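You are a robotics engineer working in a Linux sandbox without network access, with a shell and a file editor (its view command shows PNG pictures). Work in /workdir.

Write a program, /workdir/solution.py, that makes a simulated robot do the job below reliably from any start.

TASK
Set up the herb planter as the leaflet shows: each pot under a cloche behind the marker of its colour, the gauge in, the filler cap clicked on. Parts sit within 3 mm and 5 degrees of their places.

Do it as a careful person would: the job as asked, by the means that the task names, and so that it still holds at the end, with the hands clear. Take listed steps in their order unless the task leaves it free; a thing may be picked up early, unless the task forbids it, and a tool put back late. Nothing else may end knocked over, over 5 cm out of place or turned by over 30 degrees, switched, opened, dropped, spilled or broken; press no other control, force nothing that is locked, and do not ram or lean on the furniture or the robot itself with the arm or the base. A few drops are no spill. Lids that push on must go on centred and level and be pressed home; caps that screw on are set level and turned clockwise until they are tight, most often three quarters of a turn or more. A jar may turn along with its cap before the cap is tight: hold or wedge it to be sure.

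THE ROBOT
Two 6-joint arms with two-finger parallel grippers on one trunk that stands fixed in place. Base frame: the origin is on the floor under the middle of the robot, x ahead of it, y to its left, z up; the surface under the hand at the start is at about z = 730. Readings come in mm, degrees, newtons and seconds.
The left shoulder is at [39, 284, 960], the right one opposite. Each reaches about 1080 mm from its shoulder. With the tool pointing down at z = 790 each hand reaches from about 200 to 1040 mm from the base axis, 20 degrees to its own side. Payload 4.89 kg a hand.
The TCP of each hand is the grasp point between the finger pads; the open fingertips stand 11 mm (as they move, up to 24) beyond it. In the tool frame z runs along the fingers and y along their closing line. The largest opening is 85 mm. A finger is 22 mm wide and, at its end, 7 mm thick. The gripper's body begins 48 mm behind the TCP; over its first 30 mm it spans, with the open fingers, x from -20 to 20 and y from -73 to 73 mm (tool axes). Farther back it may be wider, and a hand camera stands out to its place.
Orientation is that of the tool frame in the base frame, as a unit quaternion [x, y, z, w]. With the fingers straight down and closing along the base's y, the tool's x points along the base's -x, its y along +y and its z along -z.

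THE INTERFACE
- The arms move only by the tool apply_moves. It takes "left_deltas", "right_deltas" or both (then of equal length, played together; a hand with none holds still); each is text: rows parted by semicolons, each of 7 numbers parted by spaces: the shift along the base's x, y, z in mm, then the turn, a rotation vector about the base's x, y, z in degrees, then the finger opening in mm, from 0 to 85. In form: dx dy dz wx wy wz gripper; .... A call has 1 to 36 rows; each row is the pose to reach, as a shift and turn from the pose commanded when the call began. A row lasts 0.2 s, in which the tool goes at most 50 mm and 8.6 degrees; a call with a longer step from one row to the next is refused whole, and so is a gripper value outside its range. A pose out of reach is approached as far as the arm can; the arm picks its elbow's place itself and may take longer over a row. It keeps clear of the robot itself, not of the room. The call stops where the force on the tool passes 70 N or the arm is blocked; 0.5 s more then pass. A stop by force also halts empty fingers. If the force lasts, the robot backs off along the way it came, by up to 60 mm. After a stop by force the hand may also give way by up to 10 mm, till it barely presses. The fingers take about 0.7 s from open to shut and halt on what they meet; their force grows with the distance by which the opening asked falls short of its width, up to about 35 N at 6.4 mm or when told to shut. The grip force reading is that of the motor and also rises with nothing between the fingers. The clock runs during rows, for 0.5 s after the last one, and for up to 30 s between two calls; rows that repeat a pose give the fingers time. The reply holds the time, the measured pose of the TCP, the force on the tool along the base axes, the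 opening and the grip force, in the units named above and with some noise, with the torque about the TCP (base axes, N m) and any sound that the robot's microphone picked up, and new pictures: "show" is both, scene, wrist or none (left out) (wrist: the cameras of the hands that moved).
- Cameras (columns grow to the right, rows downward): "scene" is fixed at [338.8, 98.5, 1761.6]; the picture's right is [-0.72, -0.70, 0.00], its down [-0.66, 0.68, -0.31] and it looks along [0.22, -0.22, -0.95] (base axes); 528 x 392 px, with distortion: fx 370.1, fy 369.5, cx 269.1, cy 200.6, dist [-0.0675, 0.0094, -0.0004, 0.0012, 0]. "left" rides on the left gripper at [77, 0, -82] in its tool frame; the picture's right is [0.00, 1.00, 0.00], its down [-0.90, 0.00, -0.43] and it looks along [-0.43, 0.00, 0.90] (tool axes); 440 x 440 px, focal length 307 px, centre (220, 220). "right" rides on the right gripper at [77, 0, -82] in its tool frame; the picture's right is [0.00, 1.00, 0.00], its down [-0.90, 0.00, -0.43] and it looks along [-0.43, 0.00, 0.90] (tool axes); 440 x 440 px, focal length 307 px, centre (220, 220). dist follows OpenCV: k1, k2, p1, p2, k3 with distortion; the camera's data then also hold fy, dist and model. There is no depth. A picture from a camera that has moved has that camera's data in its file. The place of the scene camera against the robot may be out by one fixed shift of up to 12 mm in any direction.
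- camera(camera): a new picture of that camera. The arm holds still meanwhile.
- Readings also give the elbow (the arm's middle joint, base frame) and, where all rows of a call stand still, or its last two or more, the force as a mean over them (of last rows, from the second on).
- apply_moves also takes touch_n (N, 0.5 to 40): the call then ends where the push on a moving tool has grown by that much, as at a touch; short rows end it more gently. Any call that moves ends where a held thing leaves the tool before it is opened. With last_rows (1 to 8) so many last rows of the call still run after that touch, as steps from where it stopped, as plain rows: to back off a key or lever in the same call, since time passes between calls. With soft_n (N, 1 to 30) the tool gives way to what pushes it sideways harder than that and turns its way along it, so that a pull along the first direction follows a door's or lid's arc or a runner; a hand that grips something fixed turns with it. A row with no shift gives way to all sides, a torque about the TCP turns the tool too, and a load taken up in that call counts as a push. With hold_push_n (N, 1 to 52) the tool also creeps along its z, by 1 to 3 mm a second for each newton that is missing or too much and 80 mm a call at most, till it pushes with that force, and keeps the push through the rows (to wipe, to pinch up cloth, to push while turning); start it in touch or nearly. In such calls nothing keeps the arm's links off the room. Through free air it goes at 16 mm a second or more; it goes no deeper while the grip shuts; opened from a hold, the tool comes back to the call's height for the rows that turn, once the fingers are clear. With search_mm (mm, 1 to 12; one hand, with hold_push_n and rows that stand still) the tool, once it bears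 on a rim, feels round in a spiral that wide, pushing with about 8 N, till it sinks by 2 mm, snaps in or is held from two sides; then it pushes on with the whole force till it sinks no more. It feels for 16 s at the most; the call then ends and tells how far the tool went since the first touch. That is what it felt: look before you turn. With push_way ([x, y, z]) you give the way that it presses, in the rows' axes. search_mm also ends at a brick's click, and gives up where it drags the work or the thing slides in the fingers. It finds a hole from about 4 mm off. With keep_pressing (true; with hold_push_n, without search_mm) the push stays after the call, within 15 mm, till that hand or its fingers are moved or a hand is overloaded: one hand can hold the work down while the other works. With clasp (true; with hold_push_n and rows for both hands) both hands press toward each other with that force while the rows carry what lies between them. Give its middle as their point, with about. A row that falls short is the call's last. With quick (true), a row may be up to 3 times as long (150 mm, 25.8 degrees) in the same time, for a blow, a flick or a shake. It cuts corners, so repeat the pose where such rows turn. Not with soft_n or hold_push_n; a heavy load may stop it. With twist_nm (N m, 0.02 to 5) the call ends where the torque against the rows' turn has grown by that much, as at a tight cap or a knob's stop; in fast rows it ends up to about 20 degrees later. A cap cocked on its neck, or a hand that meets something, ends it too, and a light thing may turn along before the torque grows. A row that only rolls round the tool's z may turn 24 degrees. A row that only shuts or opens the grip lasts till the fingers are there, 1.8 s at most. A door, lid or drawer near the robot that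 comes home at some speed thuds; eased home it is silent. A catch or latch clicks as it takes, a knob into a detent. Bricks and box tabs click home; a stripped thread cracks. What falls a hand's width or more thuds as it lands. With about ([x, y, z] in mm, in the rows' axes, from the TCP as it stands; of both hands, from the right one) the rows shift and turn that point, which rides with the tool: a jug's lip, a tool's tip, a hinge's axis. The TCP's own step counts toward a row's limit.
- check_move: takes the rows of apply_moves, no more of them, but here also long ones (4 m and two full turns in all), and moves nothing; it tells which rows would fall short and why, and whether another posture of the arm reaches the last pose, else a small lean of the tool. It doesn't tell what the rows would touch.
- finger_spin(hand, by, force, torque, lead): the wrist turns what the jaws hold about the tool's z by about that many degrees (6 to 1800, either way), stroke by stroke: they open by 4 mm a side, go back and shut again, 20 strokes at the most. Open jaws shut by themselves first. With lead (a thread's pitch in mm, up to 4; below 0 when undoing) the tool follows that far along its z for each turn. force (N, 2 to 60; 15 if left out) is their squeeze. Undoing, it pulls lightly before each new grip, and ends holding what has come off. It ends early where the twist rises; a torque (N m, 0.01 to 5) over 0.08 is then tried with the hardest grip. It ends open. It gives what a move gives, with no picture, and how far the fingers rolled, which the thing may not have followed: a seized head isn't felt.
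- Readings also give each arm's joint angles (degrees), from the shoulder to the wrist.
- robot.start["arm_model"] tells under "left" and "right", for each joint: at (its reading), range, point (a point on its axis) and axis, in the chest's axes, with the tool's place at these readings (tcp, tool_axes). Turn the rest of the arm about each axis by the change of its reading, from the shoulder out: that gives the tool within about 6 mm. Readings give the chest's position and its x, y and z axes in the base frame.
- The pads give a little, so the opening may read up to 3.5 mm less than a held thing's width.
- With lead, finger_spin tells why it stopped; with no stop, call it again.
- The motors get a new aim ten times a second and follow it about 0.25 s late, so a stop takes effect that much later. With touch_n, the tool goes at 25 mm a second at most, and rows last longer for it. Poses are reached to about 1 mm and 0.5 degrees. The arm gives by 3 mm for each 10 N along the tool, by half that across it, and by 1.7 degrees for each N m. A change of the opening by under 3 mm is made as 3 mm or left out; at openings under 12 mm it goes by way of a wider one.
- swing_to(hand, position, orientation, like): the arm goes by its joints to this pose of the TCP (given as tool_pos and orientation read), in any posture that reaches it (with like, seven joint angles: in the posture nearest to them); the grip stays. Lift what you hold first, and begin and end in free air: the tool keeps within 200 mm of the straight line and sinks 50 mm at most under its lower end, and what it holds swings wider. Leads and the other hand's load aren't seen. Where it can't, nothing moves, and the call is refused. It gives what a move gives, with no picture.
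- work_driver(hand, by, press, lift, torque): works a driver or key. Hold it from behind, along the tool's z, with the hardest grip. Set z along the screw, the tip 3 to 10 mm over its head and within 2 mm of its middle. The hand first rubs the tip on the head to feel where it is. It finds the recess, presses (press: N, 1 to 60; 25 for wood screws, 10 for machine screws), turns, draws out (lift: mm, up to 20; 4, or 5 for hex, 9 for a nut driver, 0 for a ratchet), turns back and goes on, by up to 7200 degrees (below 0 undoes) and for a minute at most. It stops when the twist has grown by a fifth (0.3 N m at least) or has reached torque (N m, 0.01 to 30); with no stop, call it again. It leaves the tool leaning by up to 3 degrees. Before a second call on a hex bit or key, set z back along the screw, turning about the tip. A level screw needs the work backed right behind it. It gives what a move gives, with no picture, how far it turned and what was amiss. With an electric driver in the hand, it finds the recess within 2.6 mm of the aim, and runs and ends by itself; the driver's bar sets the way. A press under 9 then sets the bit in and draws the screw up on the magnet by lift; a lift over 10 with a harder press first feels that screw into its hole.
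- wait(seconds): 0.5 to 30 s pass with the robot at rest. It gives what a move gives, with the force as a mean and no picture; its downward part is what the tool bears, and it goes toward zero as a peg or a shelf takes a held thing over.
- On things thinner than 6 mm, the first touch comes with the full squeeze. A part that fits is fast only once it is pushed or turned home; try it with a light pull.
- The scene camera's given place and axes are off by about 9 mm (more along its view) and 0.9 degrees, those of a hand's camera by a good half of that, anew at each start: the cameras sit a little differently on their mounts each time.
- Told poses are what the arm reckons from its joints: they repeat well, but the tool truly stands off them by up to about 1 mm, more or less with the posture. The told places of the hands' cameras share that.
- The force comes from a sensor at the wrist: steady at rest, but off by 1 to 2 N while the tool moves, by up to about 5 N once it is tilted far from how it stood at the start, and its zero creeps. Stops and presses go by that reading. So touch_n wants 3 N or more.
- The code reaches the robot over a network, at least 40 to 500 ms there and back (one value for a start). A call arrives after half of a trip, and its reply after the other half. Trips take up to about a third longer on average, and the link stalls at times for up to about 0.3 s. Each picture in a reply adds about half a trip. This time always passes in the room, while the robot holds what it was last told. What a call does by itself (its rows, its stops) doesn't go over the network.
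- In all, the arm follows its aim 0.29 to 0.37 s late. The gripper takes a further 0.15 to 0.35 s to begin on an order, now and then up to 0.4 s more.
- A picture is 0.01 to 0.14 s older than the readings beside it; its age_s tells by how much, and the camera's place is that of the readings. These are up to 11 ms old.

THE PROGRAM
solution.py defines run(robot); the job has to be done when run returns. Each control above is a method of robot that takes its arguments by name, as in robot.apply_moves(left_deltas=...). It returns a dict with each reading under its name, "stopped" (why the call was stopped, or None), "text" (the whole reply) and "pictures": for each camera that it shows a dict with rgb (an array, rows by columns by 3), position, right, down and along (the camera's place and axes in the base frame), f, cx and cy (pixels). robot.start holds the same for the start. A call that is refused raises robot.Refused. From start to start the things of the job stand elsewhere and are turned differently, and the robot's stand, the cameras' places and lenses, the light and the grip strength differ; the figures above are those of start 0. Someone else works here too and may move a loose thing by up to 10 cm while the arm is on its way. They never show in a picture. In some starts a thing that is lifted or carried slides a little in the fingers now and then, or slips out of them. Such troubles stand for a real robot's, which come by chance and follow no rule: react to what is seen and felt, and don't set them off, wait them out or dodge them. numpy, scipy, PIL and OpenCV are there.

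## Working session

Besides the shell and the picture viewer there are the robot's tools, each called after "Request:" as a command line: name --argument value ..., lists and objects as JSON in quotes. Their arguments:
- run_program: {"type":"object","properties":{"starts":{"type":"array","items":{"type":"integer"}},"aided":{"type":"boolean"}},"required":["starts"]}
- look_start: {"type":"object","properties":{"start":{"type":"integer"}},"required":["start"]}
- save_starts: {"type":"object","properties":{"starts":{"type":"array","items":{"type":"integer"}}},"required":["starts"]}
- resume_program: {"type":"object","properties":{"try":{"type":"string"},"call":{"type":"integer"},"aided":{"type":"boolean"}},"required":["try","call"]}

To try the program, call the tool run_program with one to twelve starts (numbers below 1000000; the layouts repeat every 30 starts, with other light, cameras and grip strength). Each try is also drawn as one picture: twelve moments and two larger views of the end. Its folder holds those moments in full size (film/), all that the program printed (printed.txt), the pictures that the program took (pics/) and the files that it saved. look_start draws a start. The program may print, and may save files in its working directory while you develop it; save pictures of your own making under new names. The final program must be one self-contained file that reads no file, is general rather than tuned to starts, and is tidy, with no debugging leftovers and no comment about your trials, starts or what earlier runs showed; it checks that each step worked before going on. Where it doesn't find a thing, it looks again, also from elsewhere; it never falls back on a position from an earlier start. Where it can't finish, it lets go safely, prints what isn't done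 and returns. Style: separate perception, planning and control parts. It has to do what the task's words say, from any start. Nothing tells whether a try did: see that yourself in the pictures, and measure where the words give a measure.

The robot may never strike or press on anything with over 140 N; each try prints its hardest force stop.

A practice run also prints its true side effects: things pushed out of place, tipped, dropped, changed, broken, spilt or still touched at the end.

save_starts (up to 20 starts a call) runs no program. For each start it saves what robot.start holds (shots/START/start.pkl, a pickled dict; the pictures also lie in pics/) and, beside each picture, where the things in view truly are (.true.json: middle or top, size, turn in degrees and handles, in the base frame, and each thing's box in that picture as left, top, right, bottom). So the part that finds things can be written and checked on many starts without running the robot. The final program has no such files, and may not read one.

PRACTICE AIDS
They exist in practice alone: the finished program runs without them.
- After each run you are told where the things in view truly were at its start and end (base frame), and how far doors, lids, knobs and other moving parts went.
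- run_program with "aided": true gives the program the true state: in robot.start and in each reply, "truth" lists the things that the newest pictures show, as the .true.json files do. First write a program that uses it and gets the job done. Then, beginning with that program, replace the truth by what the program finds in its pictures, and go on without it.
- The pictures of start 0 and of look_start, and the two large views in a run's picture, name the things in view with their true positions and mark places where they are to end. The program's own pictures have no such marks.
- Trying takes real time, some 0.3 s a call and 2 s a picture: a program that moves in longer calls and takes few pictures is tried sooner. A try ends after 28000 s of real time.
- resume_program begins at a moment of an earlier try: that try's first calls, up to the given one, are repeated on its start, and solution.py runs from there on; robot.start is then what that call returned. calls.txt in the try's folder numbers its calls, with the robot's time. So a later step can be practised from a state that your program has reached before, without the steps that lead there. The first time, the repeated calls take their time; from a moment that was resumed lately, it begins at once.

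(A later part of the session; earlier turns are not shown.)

```bash
cd /workdir && cat dev/src/40_kin.py dev/src/50_plan.py dev/src/60_arm.py
```

```text
# =============================================================================
# Planning
# =============================================================================

class Kinematics:
    """Tells in which posture an arm reaches a pose, from the robot's model of it."""
    MARGIN = np.array([8.0, 8.0, 12.0, 8.0, 8.0, 6.0])

    def __init__(self, start, side):
        model = start["arm_model"][side]
        chest = shift(*start["chest position"])
        chest[:3, :3] = np.array(start["chest axes"]).T
        self.used = [i for i, axis in enumerate(model["axis"]) if any(axis)]
        self.axes = unit(np.array(model["axis"])[self.used] @ chest[:3, :3].T)
        self.points = apply(chest, np.array(model["point"])[self.used])
        self.home = np.array(model["at"])[self.used]
        limits = np.array(model["range"])[self.used]
        self.low, self.high = limits[:, 0] + self.MARGIN, limits[:, 1] - self.MARGIN
        tool = shift(*model["tcp"])
        tool[:3, :3] = np.array(model["tool_axes"]).T
        self.tool = chest @ tool
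        self.base = self.points[0]

    def _forward(self, angles):
        pose, axes, points = np.eye(4), [], []
        for axis, point, angle in zip(self.axes, self.points, angles - self.home):
            axes.append(pose[:3, :3] @ axis)
            points.append(apply(pose, point))
            joint = turn(*(axis * angle))
            joint[:3, 3] = point - joint[:3, :3] @ point
            pose = pose @ joint
        return pose @ self.tool, np.array(axes), np.array(points)

    def solve(self, target):
        """The joint angles for this pose of the TCP, or None where it is out of easy reach."""
        angles = self.home.copy()
        for _ in range(25):
            pose, axes, points = self._forward(angles)
            error = np.r_[target[:3, 3] - pose[:3, 3], 200 * np.cross(pose[:3, 2], target[:3, 2])]
            if norm(error) < 0.5:
                roll = rotvec(target @ inv(pose)) @ axes[5]
                angles[5] = wrap(angles[5] + roll)
                return angles if self.low[5] <= angles[5] <= self.high[5] else None
            spin = axes[:5] - np.outer(axes[:5] @ pose[:3, 2], pose[:3, 2])
            slopes = np.c_[np.cross(axes[:5], pose[:3, 3] - points[:5]), 200 * spin].T
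            change = np.degrees(np.linalg.solve(slopes.T @ slopes + 25 * np.eye(5), slopes.T @ error))
            change /= max(1.0, abs(change).max() / 25)
            moved = np.clip(angles[:5] + change, self.low[:5], self.high[:5])
            if abs(moved - angles[:5]).max() < 0.002:
                break
            angles[:5] = moved
        return None

    def heading(self, point):
        """The direction in which the arm points to reach this point."""
        return np.degrees(np.arctan2(point[1] - self.base[1], point[0] - self.base[0]))
SIDE_SIGN = {"left": 1.0, "right": -1.0}
TRAVEL_Z = 930.0        # the empty hand passes over everything at this height of the TCP
TROUGH_LIFT = 18.0
WORK_SITE = (420.0, -20.0)


def park_pose(side):
    return shift(420, 570 * SIDE_SIGN[side], 1020) @ DOWN


def survey_poses(side, round_number):
    """Four poses from which a hand sees its half of the table; each round gives other ones."""
    ahead, aside = ((0, 0), (90, -90), (-60, 110))[round_number % 3]
    inner, outer = (-40, 230) if side == "left" else (-310, -590)
    stations = [(350, outer, 0), (650, outer, -12), (630, inner, -12), (350, inner, 0)]
    return [shift(x + ahead, y + aside, 1070) @ turn(y=pitch) @ DOWN for x, y, pitch in stations]


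def facing_pose(point, distance, pitch):
    """The pose at which a hand's camera sees a point from the robot's side, clear of the fingers."""
    tool = turn(y=pitch) @ DOWN
    camera = tool @ MOUNT @ turn(x=8)
    return shift(*(point - distance * camera[:3, 2] - origin(camera))) @ tool


def at_height(pose, z):
    return shift(z=z - pose[2, 3]) @ pose


def overview_pose(thing, grasp):
    """From where a thing and its neighbours are seen first; a marker is seen from the side."""
    if thing.kind is TROUGH:
        return at_height(thing.pose @ shift(y=-grasp[1, 3]) @ grasp, TRAVEL_Z)
    roll = -55 if thing.kind is MARKER else 0
    return at_height(thing.pose @ turn(z=roll) @ grasp, TRAVEL_Z - 40 * (thing.kind is MARKER))


def within_reach(kinematics, pose):
    """The pose, drawn toward the arm's base as far as it takes to reach it."""
    inward = unit((kinematics.base - origin(pose)) * [1, 1, 0])
    for distance in range(0, 300, 15):
        if kinematics.solve(shift(*(distance * inward)) @ pose) is not None:
            return shift(*(distance * inward)) @ pose
    return pose


def clearance(tool, gap, obstacles):
    """How far the hand at this pose stays from the obstacles."""
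    local = apply(inv(tool), obstacles)
    local = local[norm(local - [0, 0, -50], axis=1) < 170][:, None]
    boxes = np.vstack([finger_boxes(gap), BODY_BOXES])
    return norm(np.maximum(np.maximum(boxes[:, 0] - local, local - boxes[:, 1]), 0), axis=2).min(initial=99)


def hand_cost(kinematics, tool, gap, obstacles):
    """Lower for a hand pose with more room and a wrist nearer to the middle of its range."""
    room = clearance(tool, gap, obstacles)
    roll = wrap(yaw_of(tool @ DOWN) - kinematics.heading(origin(tool)))
    return np.inf if room < 1.5 else 3 * max(0.0, 12 - room) + 0.03 * abs(roll)


def cheapest_in_reach(options):
    """Of options that are each a cost, an arm's kinematics, its poses and a result, the best result in reach."""
    for cost, kinematics, poses, result in sorted(options, key=lambda option: option[0]):
        if cost < np.inf and all(kinematics.solve(pose) is not None for pose in poses):
            return result
    return None


def carry_height(kind, obstacles):
    """The height of a carried thing's frame at which it passes over the obstacles."""
    return max(obstacles[:, 2].max(), BOARD_Z + 60) + 14 + kind.rest


def grasp_pose(kind, flip, lean):
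    """The tool's pose in the frame of a part that it holds, leaning about its closing line."""
    contact = 5.0
    rise = contact + 0.7 * PAD_HALF * abs(np.sin(np.radians(lean)))
    return (shift(*kind.grip) @ shift(z=rise) @ turn(z=flip) @ turn(y=lean)
            @ shift(z=tip_reach(kind.width) - contact) @ DOWN)


@dataclass
class Grip:
    spin: float         # the turn of the thing's frame, within its symmetry, that the grasp refers to
    grasp: np.ndarray
    opening: float


def plan_grip(kinematics, thing, obstacles, goal=None):
    """How this arm takes a thing, such that it also reaches the goal, if one is given; None if it cannot."""
    kind = thing.kind
    spins = np.arange(0, 360, kind.symmetry or 15) if kind is not MARKER else [0]
    lift = TROUGH_LIFT if kind is TROUGH else carry_height(kind, obstacles) - thing.pose[2, 3]
    options = []
    for spin, flip, lean, spare in itertools.product(spins, (0, 180) if kind.symmetry else (0,),
                                                     (0, -7, -14, -21, -28, 14), (24, 12)):
        grip = Grip(spin, grasp_pose(kind, flip, lean), min(FULL_OPENING, kind.width + spare))
        tool = thing.pose @ turn(z=spin) @ grip.grasp
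        poses = [tool, shift(z=max(lift, 55)) @ tool] + ([] if goal is None else [goal @ turn(z=spin) @ grip.grasp])
        cost = hand_cost(kinematics, tool, grip.opening, obstacles) + 0.5 * abs(lean) + 0.5 * (24 - spare)
        options.append((cost, kinematics, poses, grip))
    return cheapest_in_reach(options)


def plan_spin(kinematics, hold, seat, obstacles):
    """The turn about its axis with which a held thing best goes into its seat; None if the arm cannot."""
    kind = hold.thing.kind
    lift = carry_height(kind, obstacles) - seat[2, 3]
    dislike = {0: 0, 180: 0, 90: 6, 270: 6} if not kind.symmetry else {0: 0, 180: 30}
    options = []
    for spin in dislike:
        tool = seat @ turn(z=spin) @ hold.grasp
        cost = hand_cost(kinematics, tool, kind.width + 10, obstacles) + dislike[spin]
        options.append((cost, kinematics, [tool, shift(z=lift) @ tool], spin))
    return cheapest_in_reach(options)


class TroughPlanner:
    """Finds a free place for the trough, square in front of the robot, and a way to it over the bare table."""

    def __init__(self, chart, room):
        self.chart, self.room = chart, room
        self.outline = resample(planter_outline(0), 25.0)[0]

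    def crowding(self, state, wanted):
        """How far the trough at this x, y and yaw falls short of the wanted room."""
        points = apply(shift(*state[:2]) @ turn(z=state[2]), self.outline)
        columns, rows = np.clip(self.chart.cells(points).round(), 0, self.chart.size - 1).astype(int).T
        return max(0.0, wanted - self.room[rows, columns].min())

    def site(self, arms):
        """The pose of the site, with the deck's rail toward the robot."""
        states = itertools.product(np.arange(320, 700, 10), np.arange(-200, 120, 20), [-90])
        for state in sorted(states, key=lambda s: 20 * self.crowding(s, 65) + norm(np.subtract(s[:2], WORK_SITE))):
            pose = shift(*state[:2], TABLE_Z) @ turn(z=state[2])
            ends = [at_height(shift(*apply(pose, (x, 0, 0))) @ DOWN, z)
                    for x in (-HALF_LENGTH, HALF_LENGTH) for z in (TROUGH_HEIGHT + TABLE_Z, 1000)]
            if all(kinematics.solve(end) is not None for kinematics in arms for end in ends):
                return pose if self.crowding(state, 10) == 0 else None
        return None

    def route(self, kinematics, start, site, grasp):
        """The trough's poses along the way with the most room, or None where the arm cannot follow any."""
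        first = np.r_[start[:2, 3], yaw_of(start)]
        options = []
        for turning in wrap(yaw_of(site) - first[2], 180) + np.array([-180, 0, 180]):
            last = np.r_[site[:2, 3], first[2] + turning]
            for back, aside, share in itertools.product((0, 40, 80), (-60, -30, 0, 30, 60), (0, 0.25, 0.5, 0.75, 1)):
                loose = first + (-back, aside, share * turning)
                for bend in (0, 0.5, 1):
                    drawn = np.array([last[0], loose[1], loose[2] + bend * (last[2] - loose[2])])
                    states = [first, loose, drawn, last]
                    way = np.vstack([np.linspace(a, b, 6)[1:] for a, b in zip(states, states[1:])])
                    cost = (sum(self.crowding(state, 45) ** 2 for state in way)
                            + 2 * abs(turning) + norm(np.diff(states, axis=0)[:, :2], axis=1).sum())
                    poses = [shift(x, y, TABLE_Z + TROUGH_LIFT) @ turn(z=yaw) for x, y, yaw in states[1:]]
                    options.append((cost, kinematics, [pose @ grasp for pose in poses], poses))
        return cheapest_in_reach(options)
# =============================================================================
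# Control: an arm
# =============================================================================

class Setback(Exception):
    """A step did not go as it should; the message tells how."""


class Arm:
    """One arm with its gripper and camera."""
    TOUCH_N = 4.0

    def __init__(self, robot, side):
        self.robot, self.side = robot, side
        self.kinematics = Kinematics(robot.start, side)
        self.camera = Camera()
        self.opening = FULL_OPENING
        self.hold = None
        self.heard = ""
        self._read(robot.start)

    def _read(self, reply):
        self.pose = shift(*reply[self.side + "_tool_pos"])
        self.pose[:3, :3] = Rotation.from_quat(reply[self.side + "_orientation"]).as_matrix()
        self.gap = float(reply[self.side + "_finger_gap"])
        self.force = np.array(reply.get(self.side + "_mean force", reply[self.side + "_contact_force"]), float)
        self.joints = np.array(reply[self.side + "_joint angles"], float)[self.kinematics.used]
        self.heard += " " + str(reply.get("heard", ""))
        return reply

    def send(self, rows, **options):
        """Plays rows of a shift and a turn; tells whether a touch ended them."""
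        text = "; ".join(" ".join("%.3f" % value for value in (*row, self.opening)) for row in rows)
        stopped = self._read(self.robot.apply_moves(**{self.side + "_deltas": text}, **options))["stopped"]
        if stopped and "left the tool" in stopped:
            raise Setback("it slipped out of the fingers")
        if stopped and not options:
            raise Setback(stopped)
        return bool(stopped)

    def look(self):
        return View(self.robot.camera(camera=self.side)["pictures"][self.side], self.camera, self.gap)

    def move(self, target, step=40.0):
        """Goes to a pose in a straight line, rolling the way that the wrist allows."""
        start = self.pose
        travel = origin(target) - origin(start)
        yaw = wrap(yaw_of(target @ inv(start)))
        goal = self.kinematics.solve(target) if abs(yaw) > 45 else None
        if goal is not None:
            swing = (goal[0] - self.joints[0]) * self.kinematics.axes[0][2]
            roll = (goal[5] - self.joints[5]) * np.sign(self.kinematics.axes[5][2])
            yaw += 360 * round((swing + roll - yaw) / 360)
        lean = rotvec(turn(z=-yaw) @ target @ inv(start))
        count = int(np.ceil(1.3 * max(norm(travel) / step, (abs(yaw) + norm(lean)) / min(8.0, step / 4), 0.1)))
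        shares = np.interp(np.arange(1, count + 1) / count, (0, 0.15, 0.85, 1), (0, 0.06, 0.94, 1))
        done = 0.0
        for begin in range(0, count, 20):
            base = turn(z=done * yaw) @ turn(*(done * lean))
            rows = [np.r_[(share - done) * travel, rotvec(turn(z=share * yaw) @ turn(*(share * lean)) @ inv(base))]
                    for share in shares[begin:begin + 20]]
            done = shares[begin:begin + 20][-1]
            self.send(rows + rows[-1:] * int(done == 1.0))

    def is_at(self, target, tolerance):
        return (norm(origin(target) - origin(self.pose)) < tolerance
                and norm(rotvec(target @ inv(self.pose))) < tolerance)

    def travel(self, target, height=TRAVEL_Z, step=40.0):
        """Goes to a pose by way of this height at least."""
        rise, over = (at_height(pose, max(height, pose[2, 3])) for pose in (self.pose, target))
        for pose in (rise, over, target):
            if not self.is_at(pose, 2.0):
                self.move(pose, step)

    def settle(self, target):
        """Goes to a pose close by and takes out what the arm misses it by."""
        for _ in range(3):
            if not self.is_at(target, 0.25):
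                self.move(target, step=15.0)

    def slide(self, travel, step=10.0, **options):
        """Shifts the tool from where it is commanded to be; tells whether a touch ended that."""
        count = max(1, int(np.ceil(norm(travel) / step)))
        for begin in range(0, count, 34):
            rows = [np.r_[np.multiply(travel, (k + 1) / count), 0, 0, 0] for k in range(min(34, count - begin))]
            if self.send(rows + rows[-1:], **options):
                return True
        return False

    def lower(self, depth, step):
        """Goes straight down; tells whether a touch ended that."""
        return self.slide((0, 0, -depth), step, touch_n=self.TOUCH_N)

    def grip(self, opening):
        self.opening = float(np.clip(opening, 0, FULL_OPENING))
        self.send([np.zeros(6)] * 3)
```

```bash
cd /workdir && cat dev/src/70_job.py dev/rec.py dev/data.py
```

```text
# =============================================================================
# Control: the job
# =============================================================================

class Lost(Setback):
    def __init__(self, thing):
        super().__init__(f"{thing.name} is not where it was")
        self.thing = thing


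class Job:
    TRIES = 5

    def __init__(self, robot):
        self.robot = robot
        self.arms = [Arm(robot, side) for side in SIDE_SIGN]
        self.scene = Scene()
        self.surveys = 0
        self.site = None

    # ---- the whole ----

    def run(self):
        scene = self.scene
        for arm in self.arms:
            view = View(self.robot.start["pictures"][arm.side], arm.camera, arm.gap)
            seek_fingers(view)
        self.views = self.survey()
        for thing in scene.things:
            scene.find(thing, self.views)
        self.study_leaflet(self.views)
        if not self.attempt(scene.trough, self.draw_trough) or not self.attempt(scene.deck, self.put_in):
            return
        for part in scene.parts:
            self.attempt(part, self.put_in)

    def attempt(self, thing, step):
        lost = None
        for _ in range(self.TRIES):
            try:
                if lost is not None or thing.pose is None:
                    self.search(lost or thing)
                step(thing)
                return True
            except Setback as setback:
                print(f"{thing.name}: {setback}")
                self.let_go()
                lost = getattr(setback, "thing", None)
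        return False

    def let_go(self):
        for arm in self.arms:
            if arm.hold is not None:
                arm.hold.thing.pose = arm.pose @ inv(arm.hold.grasp)
                arm.hold = None
                arm.grip(min(FULL_OPENING, arm.gap + 20))
                arm.move(at_height(arm.pose, max(TRAVEL_Z, arm.pose[2, 3])))

    def finish(self):
        self.let_go()
        for arm in self.arms:
            self.park(arm)
        for thing in self.scene.things:
            if not thing.done:
                print(f"Not done: {thing.name} is not in its place.")

    def park(self, arm):
        if not arm.is_at(park_pose(arm.side), 5.0):
            arm.move(at_height(arm.pose, max(TRAVEL_Z, arm.pose[2, 3])))
            arm.opening = FULL_OPENING
            arm.travel(park_pose(arm.side))

    def make_way_for(self, arm):
        for other in self.arms:
            if other is not arm:
                self.park(other)

    # ---- looking ----

    def look_from(self, arm, pose):
        arm.travel(within_reach(arm.kinematics, pose))
        return arm.look()

    def survey(self):
        """Views of the whole table, from other places each time."""
        views = []
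        for arm in self.arms:
            self.make_way_for(arm)
            arm.opening = FULL_OPENING
            own = [self.look_from(arm, pose) for pose in survey_poses(arm.side, self.surveys)]
            if self.surveys == 0:
                arm.camera.balance(own)
            views += own
        self.surveys += 1
        if self.scene.table_outline is None:
            self.scene.map_table(views)
        return views

    def study_leaflet(self, views):
        """Takes the order of the herbs from the leaflet's view from above."""
        for attempt in range(3):
            for view in self.survey() if attempt else views:
                panel = leaflet_panel(view)
                if panel is None:
                    continue
                middle = view.on_plane(np.argwhere(panel).mean(0)[::-1], TABLE_Z + 40)
                arm = min(self.arms, key=lambda arm: norm(arm.kinematics.base - middle))
                self.make_way_for(arm)
                colours = read_leaflet(self.look_from(arm, facing_pose(middle, 330, -15))) or read_leaflet(view)
                if colours:
                    self.scene.arrange(colours)
                    return
        print("The leaflet could not be read; the pots are only matched to their markers.")

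    def calibrate(self, arm):
        """Calibrates an arm's camera on the deck, which it sees from three sides."""
        deck = self.scene.deck
        self.make_way_for(arm)
        arm.opening = FULL_OPENING
        views = []
        for roll in (-85, 85, 0):
            yaw = arm.kinematics.heading(origin(deck.pose)) + roll
            pose = shift(*origin(deck.pose)) @ shift(z=150) @ turn(z=yaw) @ DOWN
            arm.travel(within_reach(arm.kinematics, pose), pose[2, 3])
            views.append(arm.look())
        self.locate(deck, views[-1:])
        before = arm.camera.offset
        if calibrate(views, self.scene.shape(deck, deck.pose), deck.pose) < 0.7:
            arm.camera.offset = before
            raise Setback("the views of the deck do not agree")
        arm.camera.calibrated = True
        self.scene.measure(deck, views)

    def locate(self, thing, views, hold=None):
        """Measures a thing in new views, at or near where it was; tells how far off that it is."""
        before = origin(thing.pose)
        if not (self.scene.measure(thing, views, hold) or self.scene.find(thing, views[-1:], before, 130, hold)):
            raise Lost(thing)
        return norm(origin(thing.pose) - before)

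    def search(self, thing):
        """Seeks a lost thing, first around where it was, then all over the table."""
        if thing.pose is not None:
            last = origin(thing.pose)
            arm = min(self.arms, key=lambda arm: norm((arm.kinematics.base - last)[:2]))
            self.make_way_for(arm)
            arm.opening = FULL_OPENING
            views = [self.look_from(arm, shift(last[0] - 30, last[1] + aside, 1000) @ DOWN) for aside in (-60, 60)]
            if self.scene.find(thing, views, last, 220):
                return
        if not self.scene.find(thing, self.survey()):
            raise Setback("it is nowhere to be seen")

    # ---- taking ----

    def choose_arm(self, thing, goal):
        obstacles = self.scene.obstacles(thing)
        for arm in sorted(self.arms, key=lambda arm: norm((arm.kinematics.base - origin(thing.pose))[:2])):
            if plan_grip(arm.kinematics, thing, obstacles, goal) is not None:
                return arm
        raise Setback("no hand can get at it")

    def aim(self, arm, thing, goal):
        """Brings the open hand over a thing, measures it from there and returns the grasp."""
        scene, views = self.scene, []
        for _ in range(6):
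            grip = plan_grip(arm.kinematics, thing, scene.obstacles(thing), goal)
            if grip is None:
                raise Setback("the hand cannot get at it")
            thing.pose = thing.pose @ turn(z=grip.spin)
            above = shift(z=55) @ thing.pose @ grip.grasp
            if views:
                arm.opening = grip.opening
                arm.travel(above, TRAVEL_Z if norm((origin(above) - origin(arm.pose))[:2]) > 30 else above[2, 3])
                views.append(arm.look())
            else:
                arm.opening = FULL_OPENING
                views.append(self.look_from(arm, overview_pose(thing, grip.grasp)))
            if self.locate(thing, views[-2:]) > 6.0:
                views = views[-1:]
            elif len(views) > 1:
                return grip.grasp
            for other in scene.neighbours(thing, views[-1]):
                scene.measure(other, views[-1:]) or scene.find(other, views[-1:], origin(other.pose), 130)
        raise Setback("it does not stay in one place")

    def pick(self, arm, thing, goal=None):
        kind = thing.kind
        grasp = self.aim(arm, thing, goal)
        target = thing.pose @ grasp
        arm.settle(at_height(target, arm.pose[2, 3]))
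        if arm.lower(arm.pose[2, 3] - target[2, 3], 4.0):
            arm.slide((0, 0, 60))
            raise Setback("a finger met something on the way down")
        arm.settle(target)
        opening = arm.opening
        arm.grip(0)
        view = arm.look()
        pose = thing.pose if kind.large else thing.pose @ shift(y=(inv(thing.pose) @ view.tool)[1, 3])
        hold = Hold(thing, inv(pose) @ view.tool, np.eye(4), thing.pose)
        fit = self.scene.fit_held(hold, view)
        if not -3.5 < arm.gap - kind.width < 2.0 or arm.gap < 1.0:
            gap = arm.gap
            arm.grip(opening)
            arm.slide((0, 0, 60))
            raise Setback(f"the fingers shut to {gap:.0f} mm")
        if fit.good and kind.large:
            hold.grasp = inv(fit.pose) @ view.tool
        elif fit.good:
            hold.bias = inv(fit.pose) @ pose
        arm.hold, thing.pose, thing.done = hold, None, False
        return hold

    def release(self, arm, pose):
        """Lets go of a thing that now stands at this pose, and rises."""
        thing = arm.hold.thing
        arm.hold, thing.pose = None, pose
        arm.grip(max(14.0, thing.kind.width + 9))
        arm.slide((0, 0, 25), 6.0)
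        arm.slide((0, 0, 50), 25.0)

    # ---- the steps ----

    def draw_trough(self, trough):
        """Carries the trough, low over the table, to where both arms reach all of it."""
        planner = TroughPlanner(self.scene.chart, self.scene.room(self.views))
        site = planner.site([arm.kinematics for arm in self.arms])
        if site is None:
            raise Setback("there is no free place for it")
        arm = self.choose_arm(trough, None)
        self.make_way_for(arm)
        hold = self.pick(arm, trough)
        route = planner.route(arm.kinematics, hold.home, site, hold.grasp)
        arm.slide((0, 0, TROUGH_LIFT), 5.0)
        for pose in route:
            arm.move(pose @ hold.grasp, 25.0)
        arm.lower(TROUGH_LIFT + 1, 2.0)
        self.release(arm, site)
        trough.done = True

    def watch(self, arm, hold, base):
        """Measures both the held thing and the part that takes it."""
        view = arm.look()
        fit = self.scene.fit_held(hold, view)
        if fit.good:
            hold.grasp = inv(fit.pose @ hold.bias) @ view.tool
        return self.locate(base, [view], hold)

    def put_in(self, thing):
        """Takes a part and puts it into its seat."""
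        scene, kind = self.scene, thing.kind
        base = scene.base_of(thing)
        goal = base.pose @ thing.place if thing is scene.deck else None
        arm = self.choose_arm(thing, goal)
        if not arm.camera.calibrated:
            self.calibrate(arm)
        self.make_way_for(arm)
        hold = self.pick(arm, thing, goal)
        obstacles = scene.obstacles(thing)
        spin = 0 if thing is scene.deck else plan_spin(arm.kinematics, hold, base.pose @ thing.place, obstacles)
        if spin is None:
            raise Setback("the hand cannot get at its seat")

        def seat():
            return base.pose @ thing.place @ turn(z=spin)

        def tool_over(height, aside=0.0):
            return seat() @ shift(y=aside, z=height) @ hold.grasp

        def height():
            return (inv(seat()) @ arm.pose @ inv(hold.grasp))[2, 3]

        high = carry_height(kind, obstacles) - seat()[2, 3]
        aside = 115.0 if thing is scene.deck else 0.0
        arm.slide((0, 0, 32), 5.0)
        arm.travel(tool_over(high, aside), tool_over(high)[2, 3], 30.0)
        self.watch(arm, hold, base)
        arm.move(tool_over(high), 20.0)
        for attempt in range(3):
            arm.move(tool_over(kind.entry + 8), 15.0)
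            if thing is not scene.deck:
                self.watch(arm, hold, base)
            arm.settle(tool_over(kind.entry + 3))
            if not arm.lower(8, 1.0) and not (height() > 5 and arm.lower(height() - 3, 2.5)):
                arm.lower(height() + 1.5, 1.0)
            if height() < 2.5:
                break
        else:
            raise Setback("it does not go into its seat")
        arm.heard = ""
        self.release(arm, seat())
        thing.done = True
        if thing is scene.cap:
            self.press_cap(arm)
        self.check(arm, thing)

    def press_cap(self, arm):
        """Presses on the cap with the shut fingers till it snaps on."""
        cap = self.scene.cap
        arm.grip(0)
        arm.move(cap.pose @ shift(z=CAP_TOP + tip_reach(0) + 5) @ DOWN, 15.0)
        unloaded = arm.force[2]
        arm.lower(10, 1.0)
        pushed = 0.0
        while "snap" not in arm.heard and arm.force[2] - unloaded < 52 and pushed < 24:
            arm.slide((0, 0, -3), 1.0)
            pushed += 3
        arm.slide((0, 0, pushed + 45), 8.0)
        if "snap" not in arm.heard:
            raise Setback("it did not snap on")

    def check(self, arm, thing):
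        """Looks whether a part sits in its seat."""
        scene = self.scene
        base = scene.base_of(thing)
        arm.opening = FULL_OPENING
        arm.move(at_height(arm.pose, max(TRAVEL_Z, arm.pose[2, 3])))
        view = arm.look()
        if thing is scene.deck:
            self.locate(thing, [view])
            return
        self.locate(base, [view])
        fit = scene.fit(thing, [view], thing.pose)
        off = norm(origin(inv(base.pose @ thing.place) @ fit.pose))
        if not fit.good or off > 2.8:
            thing.done = False
            raise Setback("it does not sit in its seat")
        thing.pose = fit.pose


def run(robot):
    job = Job(robot)
    try:
        job.run()
    except (Setback, robot.Refused) as trouble:
        print(f"Stopped early: {trouble}")
    job.finish()
# ---- dev only: recording ----
import pickle as _pk, time as _time, builtins as _bi
_N=[0]; _LOG=open('log.txt','w'); _T={'truth':None,'time':0,'calls':0}
def _log(*a): _bi.print('[%d %.0fs]'%(_T['calls'],_T['time']),*a,file=_LOG,flush=True)
def print(*a): _log('PRINT',*a); _bi.print(*a)
def P(T): return '(%.1f %.1f %.1f yaw %.1f tilt %.1f)'%(*T[:3,3],yaw_of(T),tilt_of(T))
def _look(self):
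    o=self.robot.camera(camera=self.side); pic=o["pictures"][self.side]; _N[0]+=1; _T['calls']+=1
    _T['truth']=o.get('truth')
    h=self.hold
    _pk.dump(dict(pic=pic,mount=self.camera.offset.copy(),gain=self.camera.gain,gap=self.gap,side=self.side,truth=o.get('truth'),
        hold=h and (h.thing.name,h.grasp,h.bias),things=[(t.name,t.pose,t.done) for t in _T['job'].scene.things]),open('v%03d.pkl'%_N[0],'wb'))
    v=View(pic,self.camera,self.gap); v.n=_N[0]; v.truth=o.get('truth'); _log('look v%03d'%v.n,self.side,P(self.pose@DOWN),'gap',self.gap)
    _changes(o.get('truth'))
    return v
Arm.look=_look
_SEEN={}
def _changes(tr):
    for t in tr or []:
        k=t['name']; c=np.array(t['centre']); old=_SEEN.setdefault(k,[])
        near=[o for o in old if norm(o[0]-c)<4 and abs(o[1]-t['tilt'])<4]
        if not near:
            if len(old)>=(3 if k=='cloche' else 1): _log('   TRUE',k,t['centre'],'yaw',t['yaw'],'tilt',t['tilt'])
            old.append((c,t['tilt']))
_read0=Arm._read
def _read(self,r):
    _read0(self,r); _T['time']=r['time']; _T['calls']+=1
    if r.get('stopped') or r.get('heard'): _log('   STOP' if r.get('stopped') else '   ',(r.get('stopped') or '')[:90],r.get('heard',''),P(self.pose@DOWN),self.force,'gap',self.gap)
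    return r
Arm._read=_read
def _true(th,view,pose):
    if not getattr(view,'truth',None): return None
    key='cloche' if th.kind is CLOCHE else th.name.split()[-1]
    c=[t for t in view.truth if t['name'].endswith(key) and (th.kind not in (POT,MARKER) or t['name'].startswith(th.colour))]
    if not c: return None
    t=min(c,key=lambda t:norm(np.array(t['centre'])-origin(pose)))
    mid=apply(pose,(0,0,2.5 if th.kind is DECK else t['size'][2]/2))
    return 'err %s'%(mid-t['centre']).round(1)+(' yaw %.1f'%wrap(yaw_of(pose)-t['yaw'],th.kind.symmetry) if th.kind.symmetry else '')+(' ttilt %d'%t['tilt'] if t['tilt'] else '')
_fit0=Scene.fit
def _fit(self,thing,views,guess,*a,**k):
    f=_fit0(self,thing,views,guess,*a,**k); _log('   fit',thing.name,[getattr(v,'n',0) for v in views],P(f.pose),'%.2f/%d'%(f.share,f.count),_true(thing,views[-1],f.pose) or ''); return f
Scene.fit=_fit
_fh0=Scene.fit_held
def _fh(self,hold,view):
    f=_fh0(self,hold,view); d=hold.grasp@inv(view.tool)@f.pose@hold.bias
    _log('   held',hold.thing.name,'change',origin(d).round(1),rotvec(d).round(1),'%.2f/%d'%(f.share,f.count),_true(hold.thing,view,f.pose@hold.bias) or ''); return f
Scene.fit_held=_fh
_init0=Job.__init__
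def _init(self,robot): _T['job']=self; _T['calls']=-2; _init0(self,robot); _changes(robot.start.get('truth'))
Job.__init__=_init
_att0=Job.attempt
def _att(self,thing,*a): _log('=====',thing.name); return _att0(self,thing,*a)
Job.attempt=_att
_rel0=Job.release
def _rel(self,arm,pose,*a,**k):
    d=inv(pose)@arm.pose@inv(arm.hold.grasp); _log('   release at',origin(d).round(1),'tilt %.1f'%tilt_of(d),'F',arm.force); return _rel0(self,arm,pose,*a,**k)
Job.release=_rel
import pickle,glob,json,sys,numpy as np,cv2
sys.path.insert(0,'/workdir')
from solution import *
def truth_pose(t):
    n=t['name']; T=shift(t['centre'][0],t['centre'][1],t['foot_top_z'][0])@turn(z=t['yaw'])
    if n=='planter deck': T=T@shift(z=11)
    return T
def load(f,cam=None):
    d=pickle.load(open(f,'rb'))
    if cam is None: cam=Camera()
    cam.offset=d['mount'].copy(); cam.gain=d.get('gain',cam.gain)
    v=View(d['pic'],cam,d['gap']); v.truth=d['truth']; v.file=f; v.side=d['side']; v.d=d; return v
def P(T): return '(%.2f %.2f %.2f yaw %.2f tilt %.2f)'%(*T[:3,3],yaw_of(T),tilt_of(T))
```

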